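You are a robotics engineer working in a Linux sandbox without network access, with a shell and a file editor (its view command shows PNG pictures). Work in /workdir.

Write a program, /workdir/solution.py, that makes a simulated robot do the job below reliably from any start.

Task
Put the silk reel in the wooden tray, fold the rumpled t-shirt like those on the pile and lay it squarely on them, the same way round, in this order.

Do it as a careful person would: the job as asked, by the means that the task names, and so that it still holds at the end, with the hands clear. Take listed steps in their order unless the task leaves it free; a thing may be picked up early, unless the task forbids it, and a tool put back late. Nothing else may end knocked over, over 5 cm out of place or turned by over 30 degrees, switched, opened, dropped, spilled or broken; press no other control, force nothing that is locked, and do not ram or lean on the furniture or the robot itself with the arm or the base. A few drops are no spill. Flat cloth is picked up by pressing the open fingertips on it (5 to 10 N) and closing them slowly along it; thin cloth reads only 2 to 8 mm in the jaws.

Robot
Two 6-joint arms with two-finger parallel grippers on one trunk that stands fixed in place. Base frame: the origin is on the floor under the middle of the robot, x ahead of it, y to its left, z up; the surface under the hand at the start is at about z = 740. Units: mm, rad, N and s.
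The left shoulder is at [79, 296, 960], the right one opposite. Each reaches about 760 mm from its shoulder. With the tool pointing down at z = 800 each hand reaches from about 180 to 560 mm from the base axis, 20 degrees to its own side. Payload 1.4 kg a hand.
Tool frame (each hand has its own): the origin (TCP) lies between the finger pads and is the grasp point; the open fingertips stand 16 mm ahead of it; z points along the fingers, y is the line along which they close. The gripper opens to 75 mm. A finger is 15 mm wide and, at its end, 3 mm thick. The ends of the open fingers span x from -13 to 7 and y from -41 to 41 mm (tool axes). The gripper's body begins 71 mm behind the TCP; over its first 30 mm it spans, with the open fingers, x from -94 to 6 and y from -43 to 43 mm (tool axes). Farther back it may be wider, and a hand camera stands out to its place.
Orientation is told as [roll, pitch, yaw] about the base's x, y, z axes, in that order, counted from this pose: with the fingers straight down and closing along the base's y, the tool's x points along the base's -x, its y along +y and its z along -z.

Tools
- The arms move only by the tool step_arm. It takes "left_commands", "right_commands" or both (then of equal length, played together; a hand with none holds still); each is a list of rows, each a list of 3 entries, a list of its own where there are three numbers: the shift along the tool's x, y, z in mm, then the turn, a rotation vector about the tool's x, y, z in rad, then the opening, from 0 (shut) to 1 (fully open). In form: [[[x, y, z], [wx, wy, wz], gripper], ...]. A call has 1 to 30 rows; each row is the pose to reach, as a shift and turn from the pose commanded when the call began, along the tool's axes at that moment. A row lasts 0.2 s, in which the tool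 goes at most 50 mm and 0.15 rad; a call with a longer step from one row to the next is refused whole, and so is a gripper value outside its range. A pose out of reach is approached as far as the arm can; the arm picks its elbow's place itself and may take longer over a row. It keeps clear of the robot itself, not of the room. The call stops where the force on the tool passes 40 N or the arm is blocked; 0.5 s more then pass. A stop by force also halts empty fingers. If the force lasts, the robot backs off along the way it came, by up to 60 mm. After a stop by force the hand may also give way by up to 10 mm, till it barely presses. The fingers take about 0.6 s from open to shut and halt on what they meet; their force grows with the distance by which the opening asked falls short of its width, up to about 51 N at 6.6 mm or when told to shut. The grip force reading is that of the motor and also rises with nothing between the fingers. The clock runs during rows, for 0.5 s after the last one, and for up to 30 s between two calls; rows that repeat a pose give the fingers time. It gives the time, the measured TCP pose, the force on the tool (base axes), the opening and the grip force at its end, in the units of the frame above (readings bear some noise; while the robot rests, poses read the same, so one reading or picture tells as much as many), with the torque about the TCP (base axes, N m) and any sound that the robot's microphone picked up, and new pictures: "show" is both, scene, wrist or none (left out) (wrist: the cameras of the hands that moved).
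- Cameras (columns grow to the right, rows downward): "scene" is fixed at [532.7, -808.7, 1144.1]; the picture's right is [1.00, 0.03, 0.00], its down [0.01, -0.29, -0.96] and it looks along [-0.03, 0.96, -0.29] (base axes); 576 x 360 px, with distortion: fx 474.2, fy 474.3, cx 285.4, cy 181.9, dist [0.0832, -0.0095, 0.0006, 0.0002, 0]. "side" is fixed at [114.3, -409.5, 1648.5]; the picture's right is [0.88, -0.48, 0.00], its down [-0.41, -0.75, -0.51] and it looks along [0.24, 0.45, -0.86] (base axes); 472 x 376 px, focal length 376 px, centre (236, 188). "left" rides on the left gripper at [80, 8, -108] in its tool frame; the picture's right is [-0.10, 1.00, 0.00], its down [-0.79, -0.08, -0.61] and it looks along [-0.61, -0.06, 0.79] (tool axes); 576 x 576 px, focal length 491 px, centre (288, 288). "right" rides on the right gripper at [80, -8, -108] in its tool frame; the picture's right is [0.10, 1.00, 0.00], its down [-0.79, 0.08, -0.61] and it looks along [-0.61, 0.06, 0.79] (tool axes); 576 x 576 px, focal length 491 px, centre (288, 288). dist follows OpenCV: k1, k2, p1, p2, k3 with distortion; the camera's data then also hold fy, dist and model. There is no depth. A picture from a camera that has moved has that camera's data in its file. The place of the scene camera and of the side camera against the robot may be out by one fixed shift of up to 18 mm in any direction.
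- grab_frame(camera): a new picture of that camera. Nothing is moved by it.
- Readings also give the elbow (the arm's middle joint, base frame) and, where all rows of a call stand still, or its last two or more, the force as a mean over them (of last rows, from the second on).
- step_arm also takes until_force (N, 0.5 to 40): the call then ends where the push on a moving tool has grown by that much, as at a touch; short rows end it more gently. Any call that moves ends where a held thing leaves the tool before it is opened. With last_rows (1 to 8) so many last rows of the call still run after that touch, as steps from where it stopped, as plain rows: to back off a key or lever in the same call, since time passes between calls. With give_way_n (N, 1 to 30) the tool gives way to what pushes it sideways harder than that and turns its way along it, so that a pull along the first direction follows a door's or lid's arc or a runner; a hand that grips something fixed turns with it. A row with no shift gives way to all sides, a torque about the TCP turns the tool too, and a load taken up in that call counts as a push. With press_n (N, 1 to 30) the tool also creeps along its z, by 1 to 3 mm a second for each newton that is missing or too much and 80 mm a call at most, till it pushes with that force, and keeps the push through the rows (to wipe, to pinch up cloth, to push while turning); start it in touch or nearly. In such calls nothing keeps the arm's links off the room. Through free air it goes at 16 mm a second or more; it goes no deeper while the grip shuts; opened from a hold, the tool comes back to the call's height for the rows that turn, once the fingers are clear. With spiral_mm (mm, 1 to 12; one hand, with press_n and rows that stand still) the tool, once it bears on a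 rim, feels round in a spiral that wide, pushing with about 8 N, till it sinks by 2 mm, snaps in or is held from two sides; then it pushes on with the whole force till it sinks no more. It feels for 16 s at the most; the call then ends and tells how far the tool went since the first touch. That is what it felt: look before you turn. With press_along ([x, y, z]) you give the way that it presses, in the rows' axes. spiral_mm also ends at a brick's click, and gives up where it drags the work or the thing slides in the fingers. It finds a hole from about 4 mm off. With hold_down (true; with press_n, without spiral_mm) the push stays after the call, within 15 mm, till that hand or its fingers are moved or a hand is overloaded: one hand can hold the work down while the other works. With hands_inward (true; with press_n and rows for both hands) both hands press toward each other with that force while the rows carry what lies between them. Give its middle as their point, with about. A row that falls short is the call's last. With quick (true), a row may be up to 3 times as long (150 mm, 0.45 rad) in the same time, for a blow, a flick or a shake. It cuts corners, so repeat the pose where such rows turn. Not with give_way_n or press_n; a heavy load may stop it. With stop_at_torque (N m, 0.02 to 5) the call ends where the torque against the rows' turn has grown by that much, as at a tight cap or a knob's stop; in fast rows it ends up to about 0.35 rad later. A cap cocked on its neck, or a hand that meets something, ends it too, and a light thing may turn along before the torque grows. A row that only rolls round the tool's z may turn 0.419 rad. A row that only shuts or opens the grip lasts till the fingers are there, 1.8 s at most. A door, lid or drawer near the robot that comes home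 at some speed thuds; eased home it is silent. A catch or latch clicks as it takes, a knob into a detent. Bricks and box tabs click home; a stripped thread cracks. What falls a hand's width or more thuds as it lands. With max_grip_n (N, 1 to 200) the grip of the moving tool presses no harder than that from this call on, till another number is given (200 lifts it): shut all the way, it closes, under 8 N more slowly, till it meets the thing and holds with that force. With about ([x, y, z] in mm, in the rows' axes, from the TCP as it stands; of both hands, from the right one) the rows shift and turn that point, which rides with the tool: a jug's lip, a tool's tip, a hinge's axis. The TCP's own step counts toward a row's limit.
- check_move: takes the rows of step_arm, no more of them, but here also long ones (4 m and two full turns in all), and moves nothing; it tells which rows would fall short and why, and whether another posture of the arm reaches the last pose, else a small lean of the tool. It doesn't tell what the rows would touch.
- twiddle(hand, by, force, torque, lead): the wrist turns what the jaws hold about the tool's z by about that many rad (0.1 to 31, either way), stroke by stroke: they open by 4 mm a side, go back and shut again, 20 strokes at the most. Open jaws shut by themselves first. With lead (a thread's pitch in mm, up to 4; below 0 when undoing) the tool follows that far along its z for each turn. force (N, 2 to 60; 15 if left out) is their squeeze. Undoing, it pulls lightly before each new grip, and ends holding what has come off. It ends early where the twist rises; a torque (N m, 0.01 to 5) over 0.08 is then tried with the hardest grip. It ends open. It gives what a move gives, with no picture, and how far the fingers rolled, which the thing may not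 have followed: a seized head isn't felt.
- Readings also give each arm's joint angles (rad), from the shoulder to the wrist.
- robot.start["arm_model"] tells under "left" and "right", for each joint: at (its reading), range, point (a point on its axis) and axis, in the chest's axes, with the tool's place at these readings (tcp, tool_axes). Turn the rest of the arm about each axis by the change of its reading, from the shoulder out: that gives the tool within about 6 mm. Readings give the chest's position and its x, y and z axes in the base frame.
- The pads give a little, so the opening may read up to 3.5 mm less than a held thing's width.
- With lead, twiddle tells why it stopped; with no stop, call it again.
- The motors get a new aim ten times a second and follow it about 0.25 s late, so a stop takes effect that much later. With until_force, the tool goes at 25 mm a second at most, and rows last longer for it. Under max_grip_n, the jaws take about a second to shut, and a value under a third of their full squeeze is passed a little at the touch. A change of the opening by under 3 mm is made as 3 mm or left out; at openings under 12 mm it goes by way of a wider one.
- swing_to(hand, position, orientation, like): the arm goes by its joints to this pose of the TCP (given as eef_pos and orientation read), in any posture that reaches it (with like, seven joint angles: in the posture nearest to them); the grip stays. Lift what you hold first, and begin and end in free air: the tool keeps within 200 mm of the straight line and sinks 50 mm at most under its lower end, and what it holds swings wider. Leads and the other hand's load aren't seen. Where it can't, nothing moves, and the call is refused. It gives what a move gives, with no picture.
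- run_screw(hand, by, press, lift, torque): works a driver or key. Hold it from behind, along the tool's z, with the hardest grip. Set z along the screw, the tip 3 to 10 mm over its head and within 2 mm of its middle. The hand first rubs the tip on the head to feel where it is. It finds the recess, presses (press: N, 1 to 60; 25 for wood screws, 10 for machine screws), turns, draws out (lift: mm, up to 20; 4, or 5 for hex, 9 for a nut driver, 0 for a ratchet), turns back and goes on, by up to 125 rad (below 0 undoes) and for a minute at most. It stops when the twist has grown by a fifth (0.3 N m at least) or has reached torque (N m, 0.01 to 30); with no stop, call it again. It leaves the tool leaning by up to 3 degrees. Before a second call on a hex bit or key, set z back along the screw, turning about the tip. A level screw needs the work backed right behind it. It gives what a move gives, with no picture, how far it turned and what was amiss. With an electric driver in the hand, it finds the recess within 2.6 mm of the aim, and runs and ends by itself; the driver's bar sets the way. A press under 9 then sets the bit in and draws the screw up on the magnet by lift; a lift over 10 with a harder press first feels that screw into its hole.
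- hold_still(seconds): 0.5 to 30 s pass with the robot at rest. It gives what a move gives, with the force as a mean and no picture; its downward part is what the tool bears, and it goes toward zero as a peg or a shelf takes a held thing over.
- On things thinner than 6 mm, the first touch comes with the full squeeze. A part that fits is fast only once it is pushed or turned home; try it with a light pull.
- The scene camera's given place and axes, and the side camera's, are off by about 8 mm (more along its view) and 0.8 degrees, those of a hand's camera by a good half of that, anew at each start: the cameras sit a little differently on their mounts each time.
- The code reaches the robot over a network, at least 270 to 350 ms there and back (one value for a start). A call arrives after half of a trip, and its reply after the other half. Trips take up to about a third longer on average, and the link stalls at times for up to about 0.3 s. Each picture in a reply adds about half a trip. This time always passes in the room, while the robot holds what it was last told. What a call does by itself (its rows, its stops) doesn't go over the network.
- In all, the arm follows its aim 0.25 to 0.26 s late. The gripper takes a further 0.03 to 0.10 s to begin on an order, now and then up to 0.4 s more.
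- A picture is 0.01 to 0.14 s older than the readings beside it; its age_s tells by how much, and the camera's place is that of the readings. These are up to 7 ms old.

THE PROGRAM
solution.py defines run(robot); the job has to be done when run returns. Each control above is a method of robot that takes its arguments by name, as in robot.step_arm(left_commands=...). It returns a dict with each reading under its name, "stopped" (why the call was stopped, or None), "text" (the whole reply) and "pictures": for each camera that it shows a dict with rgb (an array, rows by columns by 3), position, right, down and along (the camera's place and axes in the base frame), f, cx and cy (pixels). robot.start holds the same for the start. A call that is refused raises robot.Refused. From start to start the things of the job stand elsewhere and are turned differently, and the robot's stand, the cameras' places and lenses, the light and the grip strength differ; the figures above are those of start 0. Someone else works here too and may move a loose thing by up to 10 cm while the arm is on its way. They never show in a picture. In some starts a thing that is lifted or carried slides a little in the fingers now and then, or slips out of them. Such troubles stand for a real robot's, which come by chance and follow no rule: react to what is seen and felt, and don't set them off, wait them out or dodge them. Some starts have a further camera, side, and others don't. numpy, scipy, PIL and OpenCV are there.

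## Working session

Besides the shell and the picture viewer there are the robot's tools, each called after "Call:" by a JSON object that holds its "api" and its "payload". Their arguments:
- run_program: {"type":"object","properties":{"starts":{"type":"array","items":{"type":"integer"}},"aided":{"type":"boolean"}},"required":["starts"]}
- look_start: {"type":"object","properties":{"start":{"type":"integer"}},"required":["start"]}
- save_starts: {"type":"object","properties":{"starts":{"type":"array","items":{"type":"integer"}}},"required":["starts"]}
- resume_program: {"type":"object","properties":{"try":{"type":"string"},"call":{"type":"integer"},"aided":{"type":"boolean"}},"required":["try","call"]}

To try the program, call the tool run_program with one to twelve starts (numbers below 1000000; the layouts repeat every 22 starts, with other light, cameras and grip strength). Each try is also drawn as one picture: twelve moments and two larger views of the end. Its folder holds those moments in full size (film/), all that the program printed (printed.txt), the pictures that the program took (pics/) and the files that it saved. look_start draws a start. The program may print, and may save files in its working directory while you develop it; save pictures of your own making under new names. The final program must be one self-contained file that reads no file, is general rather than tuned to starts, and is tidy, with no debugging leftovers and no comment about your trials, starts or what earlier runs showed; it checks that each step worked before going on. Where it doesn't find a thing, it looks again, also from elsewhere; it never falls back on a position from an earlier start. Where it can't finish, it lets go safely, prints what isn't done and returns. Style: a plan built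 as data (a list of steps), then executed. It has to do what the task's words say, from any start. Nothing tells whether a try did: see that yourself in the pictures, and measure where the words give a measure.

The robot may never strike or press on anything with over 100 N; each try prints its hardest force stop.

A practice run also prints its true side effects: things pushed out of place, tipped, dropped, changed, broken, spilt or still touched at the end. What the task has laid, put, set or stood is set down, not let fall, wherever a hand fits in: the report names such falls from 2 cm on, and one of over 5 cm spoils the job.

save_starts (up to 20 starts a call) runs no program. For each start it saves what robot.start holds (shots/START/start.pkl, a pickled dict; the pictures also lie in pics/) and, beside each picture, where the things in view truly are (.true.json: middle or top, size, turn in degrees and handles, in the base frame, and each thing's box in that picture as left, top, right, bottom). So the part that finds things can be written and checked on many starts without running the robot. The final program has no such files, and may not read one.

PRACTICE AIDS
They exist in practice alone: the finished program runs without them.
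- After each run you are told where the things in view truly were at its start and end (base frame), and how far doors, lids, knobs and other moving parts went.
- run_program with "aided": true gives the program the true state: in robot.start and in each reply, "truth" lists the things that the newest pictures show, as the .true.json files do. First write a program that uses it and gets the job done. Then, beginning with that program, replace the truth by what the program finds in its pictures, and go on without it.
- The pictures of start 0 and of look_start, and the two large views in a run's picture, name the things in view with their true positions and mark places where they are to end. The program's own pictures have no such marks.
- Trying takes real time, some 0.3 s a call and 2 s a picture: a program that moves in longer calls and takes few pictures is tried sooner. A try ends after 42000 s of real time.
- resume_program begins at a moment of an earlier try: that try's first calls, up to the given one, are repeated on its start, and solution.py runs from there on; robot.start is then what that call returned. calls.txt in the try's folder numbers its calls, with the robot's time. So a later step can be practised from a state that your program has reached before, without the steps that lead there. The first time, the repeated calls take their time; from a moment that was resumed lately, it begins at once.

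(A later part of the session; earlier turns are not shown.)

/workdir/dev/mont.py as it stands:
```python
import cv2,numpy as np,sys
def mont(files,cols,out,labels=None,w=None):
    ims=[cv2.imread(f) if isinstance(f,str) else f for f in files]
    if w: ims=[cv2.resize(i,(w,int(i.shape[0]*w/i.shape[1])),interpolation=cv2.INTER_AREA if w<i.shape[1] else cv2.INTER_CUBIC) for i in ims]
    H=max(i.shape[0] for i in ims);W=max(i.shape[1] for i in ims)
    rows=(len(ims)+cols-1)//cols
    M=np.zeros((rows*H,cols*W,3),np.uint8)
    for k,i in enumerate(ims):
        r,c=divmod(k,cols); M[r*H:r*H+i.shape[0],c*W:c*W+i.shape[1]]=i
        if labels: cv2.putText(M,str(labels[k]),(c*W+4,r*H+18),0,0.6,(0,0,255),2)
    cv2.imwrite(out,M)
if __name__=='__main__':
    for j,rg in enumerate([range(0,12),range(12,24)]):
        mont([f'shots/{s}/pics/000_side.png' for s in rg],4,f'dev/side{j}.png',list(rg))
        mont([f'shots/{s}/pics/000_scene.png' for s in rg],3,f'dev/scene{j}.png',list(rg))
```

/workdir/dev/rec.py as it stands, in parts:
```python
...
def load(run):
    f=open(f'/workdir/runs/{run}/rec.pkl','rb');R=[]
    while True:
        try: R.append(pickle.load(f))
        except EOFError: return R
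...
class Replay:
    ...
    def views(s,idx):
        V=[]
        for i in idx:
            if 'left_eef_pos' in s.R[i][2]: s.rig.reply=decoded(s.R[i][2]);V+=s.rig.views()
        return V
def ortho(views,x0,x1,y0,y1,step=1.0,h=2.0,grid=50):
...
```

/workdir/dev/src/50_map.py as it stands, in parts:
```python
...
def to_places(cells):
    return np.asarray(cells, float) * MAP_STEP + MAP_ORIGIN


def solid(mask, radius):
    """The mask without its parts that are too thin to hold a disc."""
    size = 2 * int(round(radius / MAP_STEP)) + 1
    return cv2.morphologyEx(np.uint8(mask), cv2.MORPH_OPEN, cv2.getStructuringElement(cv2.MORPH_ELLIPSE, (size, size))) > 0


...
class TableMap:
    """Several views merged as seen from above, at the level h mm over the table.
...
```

```bash
cd /workdir/dev && cat src/82_fold.py src/90_plan.py harness.py x1.py build.sh lg.sh
```

```text
# ---------------------------------------------------------------- folding the shirt
# The shirt is hung by its right fold line and laid face down, which folds that side in. Then the other side is
# folded in, and the shoulders over to the hem. The strip's frame points to the collar; in it the left hand works
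# at the lesser coordinates.

SLEEVE = np.array([(108, 165), (81, 115), (0, 0), (-82, 62), (-68, 90)], float)   # about its tip, toward the collar
CORNER = np.array([(110, 0), (0, 0), (0, 110)], float)                            # side seam and hem
FOOTPRINT = dotted(np.array([(200, 105), (-222, 105), (-222, -160), (-40, -160), (92, -245), (222, -57), (222, 57)]), 40)
WIDTH = 188.0
A = dict(tab=28, opening=32)
B = dict(down=25, inset=8, opening=26, hem_inset=10, hem_opening=26, loop=(8, 18), gap=16, sweep=28, end=16, turn=0.5,
         arc=((0.15, 0.3), (0.4, 0.5), (0.62, 0.46), (0.82, 0.22), (1, 0)))
C = dict(inset=16, opening=26, side=20, gap=16, sweep=35, end=20, short=40, drag=(-80, 40, 165),
         arc=((0.2, 160), (0.42, 140), (0.62, 95), (0.82, 52)))
D = dict(inset=18, opening=44, force=9, length=165, roll=0.0, gap=40)


def find_side(outline, collar):
    """The frames of the sleeve and of the hem's corner that lie flat on the right of a shirt seen with its collar ahead."""
    sleeve, miss = fit_edge(SLEEVE, outline, outline[::3], collar + np.radians(np.arange(-40, 41, 5)))
    near = outline[np.linalg.norm(outline - sleeve.at(-290, 100), axis=1) < 130]
    if miss > 6 or not len(near):
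        raise Trouble("the shirt shows no flat sleeve")
    corner, miss = fit_edge(CORNER, outline, near, sleeve.angle + np.radians(np.arange(-40, 36, 5)))
    if miss > 6:
        raise Trouble("the shirt shows no flat corner")
    return sleeve, corner


def place_for_strip(job):
    """Where to lay the shirt, so that it keeps clear of the other things and every fold is in reach."""
    others = job.room.taken() & (clearance(painted(job.first_outline)) > 12)
    others = others & (clearance(painted(job.first_reel + box(np.array([60, 60])))) > 12)
    others = others | painted(job.tray.frame.placed(box(TRAY_SIZE))) > 0
    frames = [Frame(middle, np.radians(angle)) for angle in range(-175, -70, 10)
              for middle in np.mgrid[440:561:20, -110:111:20].reshape(2, -1).T]
    costs = crowding(read_map(clearance(others), np.array([f.placed(FOOTPRINT) for f in frames])).min(axis=1), 30, 8)
    costs += [crowding(f.at(186, -255)[0], 225, 12) + crowding(f.angle, np.radians(-120), 0.2) for f in frames]
    hopeful = np.argsort(costs)[:200]
    frames, costs = [frames[i] for i in hopeful], costs[hopeful]

    def goal(hand, frame, a, u, h, closing=None):
        place = frame.at(a, u)
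        if closing is None:
            return Goal(at_height(place, h), azimuth(hand, place), 0.1, (2, 2, 9, 0.8, 2))
        return Goal(at_height(place, h), facing(hand, place, frame.angle + closing), 0.1, (1, 1, 0.15, 0.3, 0.02))

    hardest = (((-186, -255, 345), (186, -255, 345)), ((-186, 88, 8), (186, 88, 8)),
               ((-200, -142, 0, np.pi / 2), (88, -230, 0, np.pi / 2)), ((190, -80, 0, 0), (190, 80, 0, 0)),
               ((265, -80, 160), (265, 80, 160)), ((-45, -80, 0, np.pi / 2), (-45, 80, 0, np.pi / 2)))
    for pair in hardest:
        costs += postures(job.rig.arms, [{hand: goal(hand, f, *pair[i]) for i, hand in enumerate(HANDS)} for f in frames])[1]
    return frames[np.argmin(costs)]


def see_rumpled_shirt(job):
    frame = Frame(job.shirt.mean(axis=0), 0.0)
    see_shirt(job, frame, (((90, 110), (100, -140)), ((-110, 90), (-110, -130))), 3)


def turn_face_down(job):
    rig = job.rig
    sleeve, corner = find_side(job.shirt, 0.0)
    strip = job.strip = place_for_strip(job)
    tab = float(np.clip(220 - corner.at(0, 54)[0], A["tab"], 50))
    spots = {"left": spot("left", corner.at(0, 54), -corner.along, tab, A["opening"], corner.angle + np.pi / 2),
             "right": spot("right", sleeve.at(100, 151), sleeve.along, 18, A["opening"], sleeve.angle + np.pi / 2)}
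    station = {hand: taken.goal for hand, taken in pinch(rig, spots, 7, 3).items()}
    span = 407 - tab

    def line(frame, u, h, slack=0):
        return {hand: Goal(at_height(frame.at(a, u), h), frame.angle, 0.0, CARRY)
                for hand, a in zip(HANDS, (186 - span + slack, 186))}

    start, angle = (station["left"].p + station["right"].p)[:2] / 2, heading(station["right"].p - station["left"].p)
    swing = [line(Frame(start + (strip.at(0, -262) - start) * s ** 2 + np.sin(np.pi * s) * np.array([50, -40]),
                        angle + (strip.angle - angle) * s), 0, h, 10)
             for s, h in ((0.03, 270), (0.15, 375), (0.3, 375), (0.45, 375), (0.6, 375), (0.8, 375), (1, 375))]
    rig.move(lifted(station, 110, CARRY), *swing, speed=160, rest=3)
    check_hold(rig)
    rig.move(*(line(strip, u, h) for u, h in ((-260, 350), (-192, 290), (-70, 190), (30, 90), (75, 28), (88, 8))), speed=120)
    let_go(rig, 20.0)


def lies_face_down(job):
    see_shirt(job, job.strip, (((-160, -90), (170, 40)), ((130, -150), (-120, 50))), 4)
    points = job.strip.of(job.shirt)
    slope, edge = np.polyfit(*np.transpose([(a, span_at(points, a)[1]) for a in range(-170, 171, 20)]), 1)
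    job.strip = Frame(job.strip.at(0, edge - WIDTH / 2), job.strip.angle + np.arctan(slope))
    return 95000 < area(job.shirt) < 130000 and np.ptp(points[:, 0]) > 400


def fold_other_side(job):
    rig, strip = job.rig, job.strip
    sleeve, corner = find_side(job.shirt, strip.angle)
    cuff = unit(SLEEVE[3])
    out = unit(B["turn"] * np.array([-cuff[1], cuff[0]]) @ sleeve.axes - (1 - B["turn"]) * strip.across)
    spots = {"left": spot("left", corner.at(18, 0), -corner.across, B["hem_inset"], B["hem_opening"]),
             "right": spot("right", sleeve.placed(B["down"] * cuff), out, B["inset"], B["opening"])}
    taken = pinch(rig, spots, 7, 3)
    stations = [{} for _ in B["arc"]]
    for hand, loop in zip(HANDS, B["loop"]):
        goal = taken[hand].goal
        flap = -WIDTH / 2 - strip.of(goal.p)[1] - taken[hand].opening / 2
        for station, (share, rise) in zip(stations, B["arc"]):
            place = goal.p[:2] + share * (2 * flap - loop) * strip.across
            station[hand] = goal._replace(p=at_height(place, B["end"] + rise * flap), slack=CARRY)
    rig.move(*stations, speed=110)
    check_hold(rig)
    let_go(rig, B["gap"], B["sweep"] * strip.across)


def fit_strip(job, ends, length):
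    """Sets the strip's frame between its long sides, with the origin on its straight end."""
    shape = np.array([(-ends * length, 90), (0, 90), (0, -90), (-ends * length, -90)], float)
    end = ends * np.max(ends * job.strip.of(job.shirt)[:, 0])
    origins = job.strip.placed(np.mgrid[-30:31:5, -30:31:5].reshape(2, -1).T + [end, 0])
    return fit_edge(shape, job.shirt, origins, job.strip.angle + np.radians(np.arange(-20, 21, 4)))


def is_a_strip(job):
    see_shirt(job, job.strip, (((-160, -40), (170, 40)), ((150, -60), (-120, 50))), 8)
    job.hem, miss = fit_strip(job, -1, 360)
    return miss < 12 and np.ptp(job.hem.of(job.shirt)[:, 1]) < WIDTH + 45


def fold_in_half(job):
    rig, hem = job.rig, job.hem
    points, spots = hem.of(job.shirt), {}
    for hand, side in zip(HANDS, span_at(points, points[:, 0].max() - 60)):
        u = side + SIDE[hand] * C["side"]
        spots[hand] = spot(hand, hem.at(span_at(points, u, 1)[1], u), hem.along, C["inset"], C["opening"])
    taken = pinch(rig, spots, 8, 6)
    start = np.mean([hem.of(t.goal.p)[0] for t in taken.values()])
    length = start - np.mean([t.opening / 2 for t in taken.values()])

    def hold(a, h, tilt=0.0):
        return {hand: t.goal._replace(p=at_height(t.goal.p[:2] + (a - start) * hem.along, h), tilt=tilt, slack=CARRY)
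                for hand, t in taken.items()}

    target, less, high = C["drag"]
    far = hem.of(job.strip.at(target, 0))[0] + length - less
    rig.move(hold(start, 40), hold(start + 0.3 * (far - start), 0.8 * high), hold(far, high), speed=100, rest=1)
    end = far - length + C.get("lag", 58) + C["short"]
    rig.move(*(hold(far + (end - far) * share, h, 0.4 * share) for share, h in (*C["arc"], (1, C["end"]))), speed=100)
    check_hold(rig)
    let_go(rig, C["gap"], -C["sweep"] * hem.along)
    job.strip = Frame(hem.at(end + 65, 0), hem.angle)


def is_folded(job):
    see_shirt(job, job.strip, (((-70, -60), (70, 90)), ((70, -90), (-70, 60))), 14)
    job.fold, miss = fit_strip(job, 1, 170)
    length, width = np.ptp(job.fold.of(job.shirt), axis=0)
    return miss < 12 and length < 270 and width < WIDTH + 45


def lay_on_pile(job):
    rig, fold, length = job.rig, job.fold, D["length"]
    job.pile = locate(rig, "pile", find_pile, job.pile, PILE_HEIGHT)
    sides = span_at(fold.of(job.shirt), -length)
    spots = {hand: spot(hand, fold.at(-length, u), -SIDE[hand] * fold.across, D["inset"], D["opening"])
             for hand, u in zip(HANDS, sides)}
    for hand, s in spots.items():
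        roll = np.sin(-SIDE[hand] * D["roll"]) * np.sign(np.cos(s.goal.yaw - fold.angle - np.pi))
        spots[hand] = s._replace(goal=s.goal._replace(p=s.goal.p + [0, 0, abs(roll) * s.opening / 2 * D.get("up", 0.5)], roll=roll))
    taken = pinch(rig, spots, D["force"], 12, 3.0)
    middle = np.mean([t.goal.p[:2] for t in taken.values()], axis=0)
    half = norm(taken["left"].goal.p[:2] - middle) - D.get("slack", 8)
    pile = job.pile.frame
    start, target = Frame(middle, fold.angle), Frame(pile.at(-110, 0), wrap(pile.angle) - np.pi)

    def hold(frame, a, h, tilt=0.6):
        return {hand: Goal(at_height(frame.at(a, -SIDE[hand] * half), h), t.goal.yaw - fold.angle + frame.angle, tilt, CARRY)
                for hand, t in taken.items()}

    high = length + 75
    rig.move(hold(start, 10, 60), hold(start, 60, 170), hold(start, 100, high), speed=120, rest=1)
    check_hold(rig)
    between = Frame((start.at(100, 0) + target.at(-60, 0)) / 2, target.angle)
    rig.move(hold(between, 0, high), hold(target, -15, high), speed=150, rest=3)
    arc = ((15, length + 5, 0.6), (0.35 * length, 0.88 * length, 0.6), (0.72 * length, 0.58 * length, 0.5),
           (0.95 * length, 0.28 * length, 0.4), (length, 18, 0.3))
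    rig.move(*(hold(target, -a, PILE_HEIGHT + h, tilt) for a, h, tilt in arc), speed=100)
    let_go(rig, D["gap"])


def lies_on_pile(job):
    return True


# ---------------------------------------------------------------- the plan


class Job:
    """The robot, and what was last seen of each thing."""

    def __init__(self, robot):
        self.rig = Rig(robot)
        self.room = self.reel = self.tray = self.pile = self.shirt = None


def survey(job):
    rig = job.rig
    views = rig.views()
    rig.restart()
    views += gaze(rig, SURVEY)
    job.matches = calibrate(rig.arms, views)
    job.room = TableMap(views)
    job.reel, job.tray, job.pile = find_reel(views), find_tray(views), find_pile(views)
    job.shirt = job.first_outline = outlines(solid(job.room.cloth, 4), 15000)[0]
    job.first_reel = job.reel.frame.origin

# ---- development harness
import os, re, time, pickle, sys, json, traceback
np.set_printoptions(precision=1, suppress=True, linewidth=200)
RUN = os.path.basename(os.getcwd())
_m = re.search(r'start(\d+)', RUN)
START = int(_m.group(1)) if _m else 0
_log = open('log.txt', 'a')
TAP = None
def log(*a):
    print(*a, file=_log, flush=True)
def short(x): return str(np.round(x).astype(int).tolist()).replace(' ', '')
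class Tap:
    def __init__(s, robot):
        global TAP; TAP = s
        s.r = robot; s.start = robot.start; s.Refused = robot.Refused; s.n = 0; s.truth = robot.start.get('truth'); s.f = open('rec.pkl', 'wb')
        s.keep('start', {}, robot.start)
    def keep(s, name, k, r):
        c = dict(r); c.pop('text', None)
        c['pictures'] = {n: {**p, 'rgb': cv2.imencode('.png', p['rgb'], [cv2.IMWRITE_PNG_COMPRESSION, 1])[1]} for n, p in (r.get('pictures') or {}).items()}
        pickle.dump((name, k, c), s.f); s.f.flush()
    def __getattr__(s, name):
        def call(**k):
            t = time.time(); r = getattr(s.r, name)(**k); s.n += 1
            s.keep(name, k, r)
            if name == 'check_move':
                if 'every row' not in r['text']: log(s.n, 'CHECK', r['text'][:200])
                return r
            if r.get('truth'): s.truth = r['truth']
            extra = {a: b for a, b in r.items() if not a.startswith(('left_', 'right_', 'chest', 'taken')) and 'allow a turn' not in a and a not in ('t', 'text', 'truth', 'pictures', 'stopped', 'arm_model', 'stops so far')}
            log('#' * (not (r.get('stopped') or extra)) + str(s.n), name, 'real %.0f' % (time.time() - t), 't', r.get('t'), 'w', r.get('left_gripper_width'), r.get('right_gripper_width'), r.get('stopped') or '', extra or '')
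            return r
        return call
    def thing(s, name):
        return [t for t in s.truth or [] if t['name'].startswith(name) and 'centre' in t]
    def snap(s, label, cams=('scene',)):
        for c in cams:
            if c not in s.start['pictures']: c = 'scene'
            cv2.imwrite('s_%03d_%s.jpg' % (s.n, label), s.grab_frame(camera=c)['pictures'][c]['rgb'][..., ::-1])
def upright(views, F, a0, a1, u0, u1, h, k=1.0):
    A_, U = np.meshgrid(np.arange(a1, a0, -1 / k), np.arange(u1, u0, -1 / k), indexing='ij'); P = at_height(F.placed(np.dstack([A_, U])), h)
    acc, W = 0, 1e-20
    for v in views:
        px = v.project(P).astype('f4'); d = np.linalg.norm(P - v.camera.p, axis=2)
        w = cv2.remap(cv2.distanceTransform(v.clear(), cv2.DIST_L2, 3).clip(0, 25) / 25, px, None, 1) * ((v.camera.p[2] - P[..., 2]) / d) ** 8 * (300 / d) ** 2
        w = w ** 4; acc = acc + cv2.remap(v.rgb, px, None, 1) * w[..., None]; W = W + w
    return np.ascontiguousarray((acc / W[..., None]).astype('u1')[..., ::-1])
def truth_in(F):
    T = TAP.thing('rumpled')
    return '' if not T else 'TRUE %s top %d' % (short(F.of(T[0]['own_corners'] + [T[0]['neck']])), T[0]['top_z'] - 740)
def wrapped(name, after=None, before=None):
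    f = globals()[name]
    def g(*a, **k):
        if before: before(*a, **k)
        r = f(*a, **k)
        if after: after(r, *a, **k)
        return r
    g.__name__ = name; globals()[name] = g
LAST = {}
_TM = TableMap.__init__
def _tm(s, views, h=2.0): LAST['views'] = list(views); _TM(s, views, h)
TableMap.__init__ = _tm
STAGE = ['']
def _seen(r, job, frame, targets, level):
    size = (-260, 260, -280, 150) if level < 6 else (-260, 260, -140, 140) if level < 10 else (-160, 160, -140, 140)
    if level == 3: size = (-260, 260, -280, 280)
    cv2.imwrite('o_%03d_%s.jpg' % (TAP.n, {3: 's', 4: 'a', 8: 'b', 14: 'c'}.get(level, 'x')), upright(LAST['views'], frame, *size, level + 4))
    L = frame.of(job.shirt); lo, hi = L[:, 0].min(), L[:, 0].max()
    log('  seen', len(LAST['views']), 'area %.0f a %.0f..%.0f' % (area(job.shirt) / 1000, lo, hi), *[short(span_at(L, a)) for a in np.linspace(lo + 25, hi - 50, 4)], truth_in(frame))
wrapped('see_shirt', _seen)
def _edge(r, view, s, level):
    LAST.setdefault('edges', []).append('%s%+.0f' % (view.arm.hand[0], r))
def _edge0(view, s, level):
    im = view.rgb[..., ::-1].copy()
    for side in (-1, 1): cv2.drawMarker(im, tuple(int(v) for v in view.project(at_height(s.goal.p[:2] + side * view.arm.opening / 2 * direction(s.goal.yaw + np.pi / 2), level))), (255, 0, 0), 0, 8, 1)
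    cv2.imwrite('p_%03d_%s%s.jpg' % (TAP.n, STAGE[0], view.arm.hand[0]), im[:288, 144:432])
wrapped('edge_shift', _edge, _edge0)
def where(rig, hands=HANDS):
    return ' '.join('%s off%s ang%s w%.1f' % (h[0], short(rig.pose(h).p - rig.arms[h].goal.p), short(np.degrees([*angles_of(rig.pose(h).R), np.arcsin(rig.pose(h).R[2, 1])])), rig.width(h)) for h in sorted(hands))
wrapped('press_and_close', lambda r, rig, station, *a: log('  pinch', *LAST.pop('edges', []), where(rig, station)))
SNAPS = set()
def _hold(rig):
    log('  hold', where(rig))
    if STAGE[0] in SNAPS: TAP.snap(STAGE[0] + 'hold')
wrapped('check_hold', None, _hold)
def _go(rig, *a):
    if STAGE[0] in 'AD': log('  down', where(rig))
wrapped('let_go', None, _go)
wrapped('place_for_strip', lambda r, job: log('  place %.0f' % np.degrees(r.angle), short(r.origin)))
wrapped('locate', lambda r, rig, name, *a, **k: log('  ', name, short(r.frame.origin), '%.0f' % np.degrees(wrap(r.frame.angle)), 'lying' * r.lying, 'true', *[short(t['centre']) for t in TAP.thing({'silk reel': 'silk', 'tray': 'wooden', 'pile': 'folded'}[name])[:1]]))
wrapped('best_hold', lambda r, rig, hand, reel, target: log('  carry', hand, 'to', short(target), short(np.degrees(r))))
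wrapped('fit_strip', lambda r, job, *a: log('  fit %.0f' % np.degrees(r[0].angle - job.strip.angle), short(job.strip.of(r[0].origin)), 'miss %.1f' % r[1]))
_smooth = smooth_path
def smooth_path(arms, knots, margin=0.0):
    q = _smooth(arms, knots, margin); d = np.abs(np.diff(np.concatenate([[[arms[h].q for h in HANDS]], q]), axis=0))
    if d.max() > 0.9: log('   JUMP %.2f' % d.max(), [int(i) for i in np.unravel_index(d.argmax(), d.shape)], len(q))
    return q
def pack(x): return ('F', x.origin, x.angle) if isinstance(x, Frame) else ('S', pack(x.frame), x.sure, x.lying) if isinstance(x, Sight) else ('M', vars(x)) if isinstance(x, TableMap) else x
def unpack(x):
    if not isinstance(x, tuple): return x
    if x[0] == 'M': m = TableMap.__new__(TableMap); vars(m).update(x[1]); return m
    return Frame(*x[1:]) if x[0] == 'F' else Sight(unpack(x[1]), *x[2:])
def keep(job, label):
    pickle.dump(({h: (a.errors, a.clear) for h, a in job.rig.arms.items()}, {k: pack(v) for k, v in vars(job).items() if k != 'rig'}), open('state_%s.pkl' % label, 'wb')); log('#STATE', label, TAP.n)
    pickle.dump({h: (a.errors, a.clear) for h, a in job.rig.arms.items()}, open('cal.pkl', 'wb'))
def restore(job, src, label):
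    arms, state = pickle.load(open('/workdir/runs/%s/state_%s.pkl' % (src, label), 'rb'))
    for h, a in job.rig.arms.items(): a.errors, a.clear = arms[h]
    vars(job).update({k: unpack(v) for k, v in state.items()}); job.rig.restart()
def final_look(job):
    F = job.pile.frame; views = inspect(job.rig, 'right', F.at(10, 0), 70)
    views.append(job.rig.look(alone('right', watching('right', F.origin, 60, 0, 0.55)))['right'])
    im = upright(views[:2], F, -160, 160, -140, 140, 70)
    cv2.polylines(im, [np.int32([140, 160] - FOLDED[:, ::-1])], True, (255, 0, 0), 1)
    cv2.imwrite('o_999_end.jpg', im); cv2.imwrite('w_999_end.jpg', views[2].rgb[..., ::-1]); TAP.snap('end')
    P = TAP.thing('folded'); T = TAP.thing('rumpled')
    if P and T:
        G = Frame(json.load(open('/workdir/dev/layouts.json'))[str(START % 22)]['folded']['centre'], 0)
        log('  end', truth_in(G), 'box', short(G.of(T[0]['corners'])), 'pile', short(G.of(P[0]['centre'])))
def reel_part(job):
    see_reel(job)
    for _ in range(4):
        try: carry_reel(job)
        except Trouble as t: log('  TROUBLE', t); job.rig.set_jaws(HANDS, [OPEN]); job.rig.move(lifted(job.rig.goals(), 40))
        if reel_is_in_tray(job): return True
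STEPS = {'S': (survey, None), 'R': (reel_part, see_rumpled_shirt), 'A': (turn_face_down, lies_face_down), 'B': (fold_other_side, is_a_strip), 'C': (fold_in_half, is_folded), 'D': (lay_on_pile, final_look)}
def steps(job, letters):
    for k in letters:
        STAGE[0] = k; act, check = STEPS[k]; log(k, 't', job.rig.reply['t']); act(job)
        if check and check(job) == False: log('  CHECK FAILED')
        keep(job, k)
def run(robot):
    try:
        job = Job(Tap(robot))
        if robot.start['t'] > 1:
            lines = open('/workdir/dev/queue.txt').read().strip().split('\n'); open('/workdir/dev/queue.txt', 'w').write('\n'.join(lines[1:] + lines[:1]) + '\n')
            src, label, letters, code = (lines[0] + ' ').split(' ', 3); log(src, label, code); restore(job, src, label)
        else: letters, code = PLANS.get(START, PLANS[None]); log(code)
        exec(code, globals()); steps(job, letters)
    except Exception: log(traceback.format_exc()[-600:])
PLANS = {None: ('SRABCD', 'SNAPS={"D"}')}
for i, k in enumerate((0, 1, 2, 3, 5, 9, 11, 13, 15, 17, 19, 20)):
    PLANS[k] = ('SRABCD', 'SNAPS={"D"};' + ('', 'B.update(gap=22,down=12);', 'B.update(turn=0,down=10,inset=12);')[i % 3] + ('', 'C.update(gap=22,sweep=45);')[i // 6]
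                + ('', 'D.update(roll=.35,opening=40,inset=14)', 'D.update(roll=.6,opening=44,inset=13)', 'D.update(roll=.6,opening=34,inset=10)')[i % 4])
#!/bin/bash
# usage: build.sh [experiment files...]; without any, the final program
cd /workdir/dev
if [ $# -eq 0 ]; then cat src/*.py > ../solution.py; else cat src/*.py harness.py "$@" > ../solution.py; fi
python3 -c "import ast;ast.parse(open('/workdir/solution.py').read())"
#!/bin/bash
# lg.sh RUN pattern [width]
for d in $(ls -d /workdir/runs/$1_start* | sort -V); do echo "== ${d##*start}"; grep -v '^#' $d/log.txt | grep -E "$2" | sed 's/  */ /g' | cut -c1-${3:-150}; done
```

```bash
cd /workdir/dev && cat rec.py tf.py mm.py fake.py | head -150; ./lg.sh 019 'TROUBLE|silk|tray|carry' 110 | head -90
```

```text
import glob,pickle,time,sys,os
exec(''.join(open(f).read() for f in sorted(glob.glob('/workdir/dev/src/[0-8]*.py'))))
np.set_printoptions(precision=2,suppress=True,linewidth=170)
from mont import mont
def load(run):
    f=open(f'/workdir/runs/{run}/rec.pkl','rb');R=[]
    while True:
        try: R.append(pickle.load(f))
        except EOFError: return R
def decoded(r):
    r=dict(r);r['pictures']={n:{**p,'rgb':cv2.imdecode(p['rgb'],1)} for n,p in r['pictures'].items()};return r
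class Fake: pass
class Replay:
    def __init__(s,run,n=8):
        s.R=load(run);f=Fake();f.start=decoded(s.R[0][2]);s.rig=Rig(f)
        if os.path.exists(f'/workdir/runs/{run}/cal.pkl'):
            for h,(e,c) in pickle.load(open(f'/workdir/runs/{run}/cal.pkl','rb')).items(): s.rig.arms[h].errors,s.rig.arms[h].clear=e,c
        else: calibrate(s.rig.arms,s.views(range(n)))
    def views(s,idx):
        V=[]
        for i in idx:
            if 'left_eef_pos' in s.R[i][2]: s.rig.reply=decoded(s.R[i][2]);V+=s.rig.views()
        return V
def ortho(views,x0,x1,y0,y1,step=1.0,h=2.0,grid=50):
    size=(int((x1-x0)/step),int((y1-y0)/step));acc=np.zeros(size[::-1]+(3,),'f4');W=np.zeros(size[::-1],'f4')
    for v in views:
        d=v.depths(h);w=cv2.distanceTransform(np.pad(v.arm.clear[1:-1,1:-1],1),cv2.DIST_L2,3).clip(0,40)/40*(300/d)**4
        w=v.warp(w.astype('f4'),(x0,y0),size,step,h)**2;acc+=v.warp(v.rgb,(x0,y0),size,step,h)*w[...,None];W+=w
    im=(acc/(W[...,None]+1e-12)).astype('u1')[...,::-1].transpose(1,0,2)[::-1,::-1].copy()
    if grid:
        for x in range(int(np.ceil(x0/grid)*grid),x1,grid):
            r=int((x1-x)/step)-1;im[r,::4]=255;cv2.putText(im,str(x),(2,r-2),0,.4,(255,255,255))
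        for y in range(int(np.ceil(y0/grid)*grid),y1,grid):
            c=int((y1-y)/step)-1;im[::4,c]=255;cv2.putText(im,str(y),(c+2,12),0,.4,(255,255,255))
    return im
from rec import *
import json
T=json.load(open('layouts.json'))
for d in sorted(glob.glob('/workdir/runs/01[15]_start*')):
    run=os.path.basename(d);t=T[str(int(run.split('start')[1])%22)]
    if not os.path.exists(d+'/cal.pkl'): continue
    R=Replay(run);pics=[i for i,r in enumerate(R.R) if 'left' in r[2].get('pictures',{})];V=R.views(pics[:8]);s=''
    t0=time.time()
    for f,k in((find_reel,'silk'),(find_tray,'wooden'),(find_pile,'folded')):
        x=f(V);s+=' | %s '%k[0]+('None' if not x else '%s %.0f %d%d'%((x.frame.origin-t[k]['centre'][:2]).round(),np.degrees(wrap(x.frame.angle)),x.sure,x.lying))
    print(run,s,'%.1fs'%(time.time()-t0))
import sys,glob,os
sys.path.insert(0,'/workdir/dev')
from mont import mont
# usage: mm.py RUN pattern cols width [out]
run,pat,cols,w=sys.argv[1],sys.argv[2],int(sys.argv[3]),int(sys.argv[4])
files=[];labels=[]
for d in sorted(glob.glob('/workdir/runs/%s_start*'%run),key=lambda d:int(d.split('start')[1])):
    for p in pat.split(','):
        for f in sorted(glob.glob(d+'/'+p)):
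            files.append(f);labels.append(d.split('start')[1]+' '+os.path.basename(f)[2:-4])
mont(files,cols,sys.argv[5] if len(sys.argv)>5 else '/workdir/dev/t.png',labels,w)
print(len(files))
# dry run: ideal robot, pictures replayed; only to catch coding errors
import sys,os,pickle,numpy as np,json,glob
from scipy.spatial.transform import Rotation as Rot
s=int(sys.argv[1]);d=f'/tmp/dry_start{s}';os.makedirs(d,exist_ok=True);os.chdir(d)
if os.path.exists('log.txt'): os.remove('log.txt')
st=pickle.load(open(f'/workdir/shots/{s%22}/start.pkl','rb'));st['truth']=json.load(open(f'/workdir/shots/{s%22}/pics/000_side.true.json'))['things']
D=np.diag([-1.,1,-1])
class R:
    class Refused(Exception): pass
    start=st
    def __init__(s): s.r=dict(st)
    def step_arm(s,**k):
        r=dict(s.r);r['pictures']={}
        for h in('left','right'):
            if h+'_commands' in k:
                rows=k[h+'_commands'];assert 1<=len(rows)<=30
                a=np.array([[0,0,0]]+[x[0] for x in rows]);assert np.linalg.norm(np.diff(a,axis=0),axis=1).max()<=50,('step',a)
                w=Rot.from_rotvec([[0,0,0]]+[x[1] for x in rows]);assert (w[:-1].inv()*w[1:]).magnitude().max()<=.15,'turn'
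                assert all(0<=x[2]<=1 for x in rows)
                A=Rot.from_euler('xyz',r[h+'_orientation']).as_matrix()@D
                r[h+'_eef_pos']=list(np.array(r[h+'_eef_pos'])+A@rows[-1][0]);r[h+'_orientation']=list(Rot.from_matrix(A@w[-1].as_matrix()@D).as_euler('xyz'))
                r[h+'_gripper_width']=max(R.thick,rows[-1][2]*75)
                if k.get('show')=='wrist':
                    p=st['pictures'][h];A0=Rot.from_euler('xyz',st[h+'_orientation']).as_matrix()@D;A=Rot.from_euler('xyz',r[h+'_orientation']).as_matrix()@D;T=A@A0.T
                    q=dict(p,position=np.array(r[h+'_eef_pos'])+T@(p['position']-st[h+'_eef_pos']),right=T@p['right'],down=T@p['down'],along=T@p['along'])
                    sys.path.insert(0,'/workdir/dev');from vis import project;import cv2
                    u,v=np.meshgrid(np.arange(576)-287.5,np.arange(576)-287.5);dd=u[...,None]*q['right']+v[...,None]*q['down']+491.1*q['along']
                    P=q['position']+dd*((742-q['position'][2])/np.minimum(dd[...,2:],-1));c=st['pictures']['side'];a,b=project(c,P)
                    q['rgb']=cv2.remap(c['rgb'],a.astype('f4'),b.astype('f4'),1);r['pictures'][h]=q
        s.r=r;return r
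    def check_move(s,**k): return {'text':'every row is in reach'}
    def swing_to(s,**k): return dict(s.r,pictures={})
    def grab_frame(s,camera): return {'pictures':{camera:st['pictures'][camera]},'text':'','stopped':None}
    def hold_still(s,seconds): return dict(s.r,pictures={})
g={};exec(compile(open('/workdir/solution.py').read(),'solution.py','exec'),g);g['calibrate']=lambda *a:999;g['find_fingers']=None
_A=g['Arm'].__init__
def init(s,*h):
    _A(s,*h);import cv2;s.clear=np.zeros((576,576),'u1');cv2.fillPoly(s.clear,[np.array(g['CLEAR_OF_GRIPPER'])],1);s.clear[:]=1
g['Arm'].__init__=init
SH={4:[(195,92),(220,57),(220,-57),(173,-140),(92,-255),(10,-193),(27,-159),(-220,-156),(-220,92)],8:[(195,92),(220,57),(220,-57),(195,-92),(-220,-92),(-220,92)],14:[(110,92),(110,-92),(-90,-92),(-112,-57),(-112,57),(-90,92)]}
_see=g['see_shirt']
def see(job,frame,targets,level):
    _see(job,frame,targets,level)
    if level in SH: job.shirt=g['outlines'](g['painted'](frame.placed(np.array(SH[level]))))[0]
g['see_shirt']=see;g['edge_shift']=lambda *a:0.0
T={t['name'].split()[0]:t for t in st['truth'] if 'centre' in t}
import json;T=json.load(open('/workdir/dev/layouts.json'))[str(s%22)];where={'reel':np.array(T['silk']['centre'][:2])}
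def fake(f,place):
    real=g[f]
    def h(views): real(views);return g['Sight'](g['Frame'](place(),0.),True)
    g[f]=h
fake('find_reel',lambda:where['reel']);fake('find_tray',lambda:T['wooden']['centre']);fake('find_pile',lambda:T['folded']['centre'])
_carry=g['carry_reel']
def carry(job):
    R.thick=30;_carry(job);R.thick=4;where['reel']=job.reel.frame.origin
g['carry_reel']=carry;R.thick=4
g['run'](R())
== 0
 silk reel [652,-142] 0 true [666,-145,761]
 carry right to [280,-110] [15,75,43]
 silk reel [288,-91] 0 true [292,-90,761]
 carry left to [283,405] [-60,60,9]
 tray [282,406] 162 true [285,405,750]
 silk reel [284,407] 0 true [282,405,766]
 tray [283,406] 162 true [285,405,750]
== 1
 silk reel [579,-143] 0 true [574,-149,761]
 carry left to [283,484] [-40,74,43]
 tray [279,488] 158 true [288,479,750]
 silk reel [276,492] 0 true [283,481,766]
 tray [279,489] 158 true [289,480,750]
== 2
 silk reel [498,-290] 0 true [514,-280,761]
 carry right to [280,-110] [1,41,9]
 silk reel [279,-110] 0 true [293,-103,761]
 carry left to [378,495] [-62,31,17]
 tray [381,498] 143 true [375,512,750]
 silk reel [383,493] 0 true [373,506,766]
 tray [380,499] 143 true [375,512,750]
== 3
 silk reel [554,-183] 0 true [546,-187,761]
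 carry right to [280,-170] [13,65,17]
 silk reel [279,-170] 0 true [269,-171,761]
 carry left to [270,358] [-65,50,9]
 TROUBLE the reel is no longer where it was
 silk reel [279,-170] 0 true [269,-171,761]
 carry left to [270,358] [-65,50,9]
 TROUBLE the reel is no longer where it was
 silk reel [279,-170] 0 true [269,-171,761]
 carry left to [270,358] [-65,50,9]
 TROUBLE the reel is no longer where it was
 silk reel [279,-170] 0 true [269,-171,761]
== 5
 silk reel [597,-232] 0 true [602,-231,761]
 carry right to [280,-110] [7,41,17]
 silk reel [276,-113] 0 true [279,-113,761]
 carry left to [349,463] [-62,29,9]
 TROUBLE the tray is not to be seen
 silk reel [289,361] 0 true [292,359,761]
 tray [349,464] 18 true [353,463,750]
 carry left to [349,464] [15,30,9]
 TROUBLE the tray is not to be seen
 if reel_is_in_tray(job): return True
 File "solution.py", line 923, in reel_is_in_tray
 job.reel = locate(job.rig, "silk reel", find_reel, job.reel, REEL_LENGTH / 2, lean=0.35)
<run_path>.Trouble: the silk reel is not to be seen
== 9
 silk reel [546,-434] 0 true [542,-431,761]
 carry right to [341,281] [-15,64,43]
 tray [339,277] 169 true [340,280,750]
 silk reel [344,282] 0 true [338,284,766]
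 tray [341,281] 170 true [340,280,750]
== 11
 silk reel [650,21] 0 true [650,27,761]
 carry left to [369,473] [-25,29,43]
 tray [370,474] 152 true [365,481,750]
 silk reel [373,478] 0 true [367,483,766]
 tray [370,474] 152 true [365,481,750]
== 13
 silk reel [569,-337] 0 true [580,-335,761]
 carry right to [351,216] [-4,61,34]
 tray [350,214] 27 true [361,220,750]
 silk reel [358,213] 0 true [363,219,766]
 tray [351,217] 28 true [361,220,750]
== 15
 silk reel [536,-304] 0 true [532,-309,761]
 carry right to [264,274] [0,70,43]
 tray [265,271] 153 true [266,271,750]
 silk reel [270,275] 0 true [268,274,766]
 tray [264,273] 154 true [266,270,750]
== 17
 silk reel [581,-314] 0 true [583,-304,761]
 carry right to [280,-170] [-2,65,17]
== 19
 silk reel [563,-232] 0 true [572,-228,761]
 carry right to [280,-60] [8,47,17]
 silk reel [277,-62] 0 true [283,-61,761]
 carry left to [397,528] [-59,34,9]
 tray [392,526] 35 true [401,534,750]
 silk reel [395,527] 0 true [391,529,766]
 tray [398,531] 35 true [401,534,750]
== 20
 silk reel [566,-292] 0 true [573,-294,761]
 carry right to [327,216] [1,63,34]
 tray [325,215] 173 true [333,214,750]
 silk reel [333,219] 0 true [335,219,766]
 tray [326,216] 173 true [333,214,750]
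```

```bash
cd /workdir/dev && cat > q1.py <<'E'
from rec import *
import json
T=json.load(open('layouts.json'))
ims=[]
for run in ('019_start13','019_start19','019_start0'):
    R=Replay(run);pics=[i for i,r in enumerate(R.R) if 'left' in r[2].get('pictures',{})];V=R.views(pics[:8]);m=TableMap(V)
    ys=to_places(np.argwhere(solid(m.table,10))[:,::-1]);print(run,ys.min(0),ys.max(0))
    ims.append(ortho(V,100,900,-760,760,3.0,grid=200))
cv2.imwrite('t.png',np.hstack(ims))
im=cv2.imread(sorted(glob.glob('/workdir/runs/019_start20/p_*_Dl.jpg'))[0])[...,::-1]
for p in ((60,80),(40,60),(20,100),(90,100)): print(im[p])
E
python3 q1.py
```

```text
019_start13 [ 100. -760.] [866. 488.]
019_start19 [ 100. -728.] [876. 706.]
019_start0 [ 142. -680.] [826. 684.]
[237 236 232]
[237 233 232]
[237 234 193]
[241 237 225]
```

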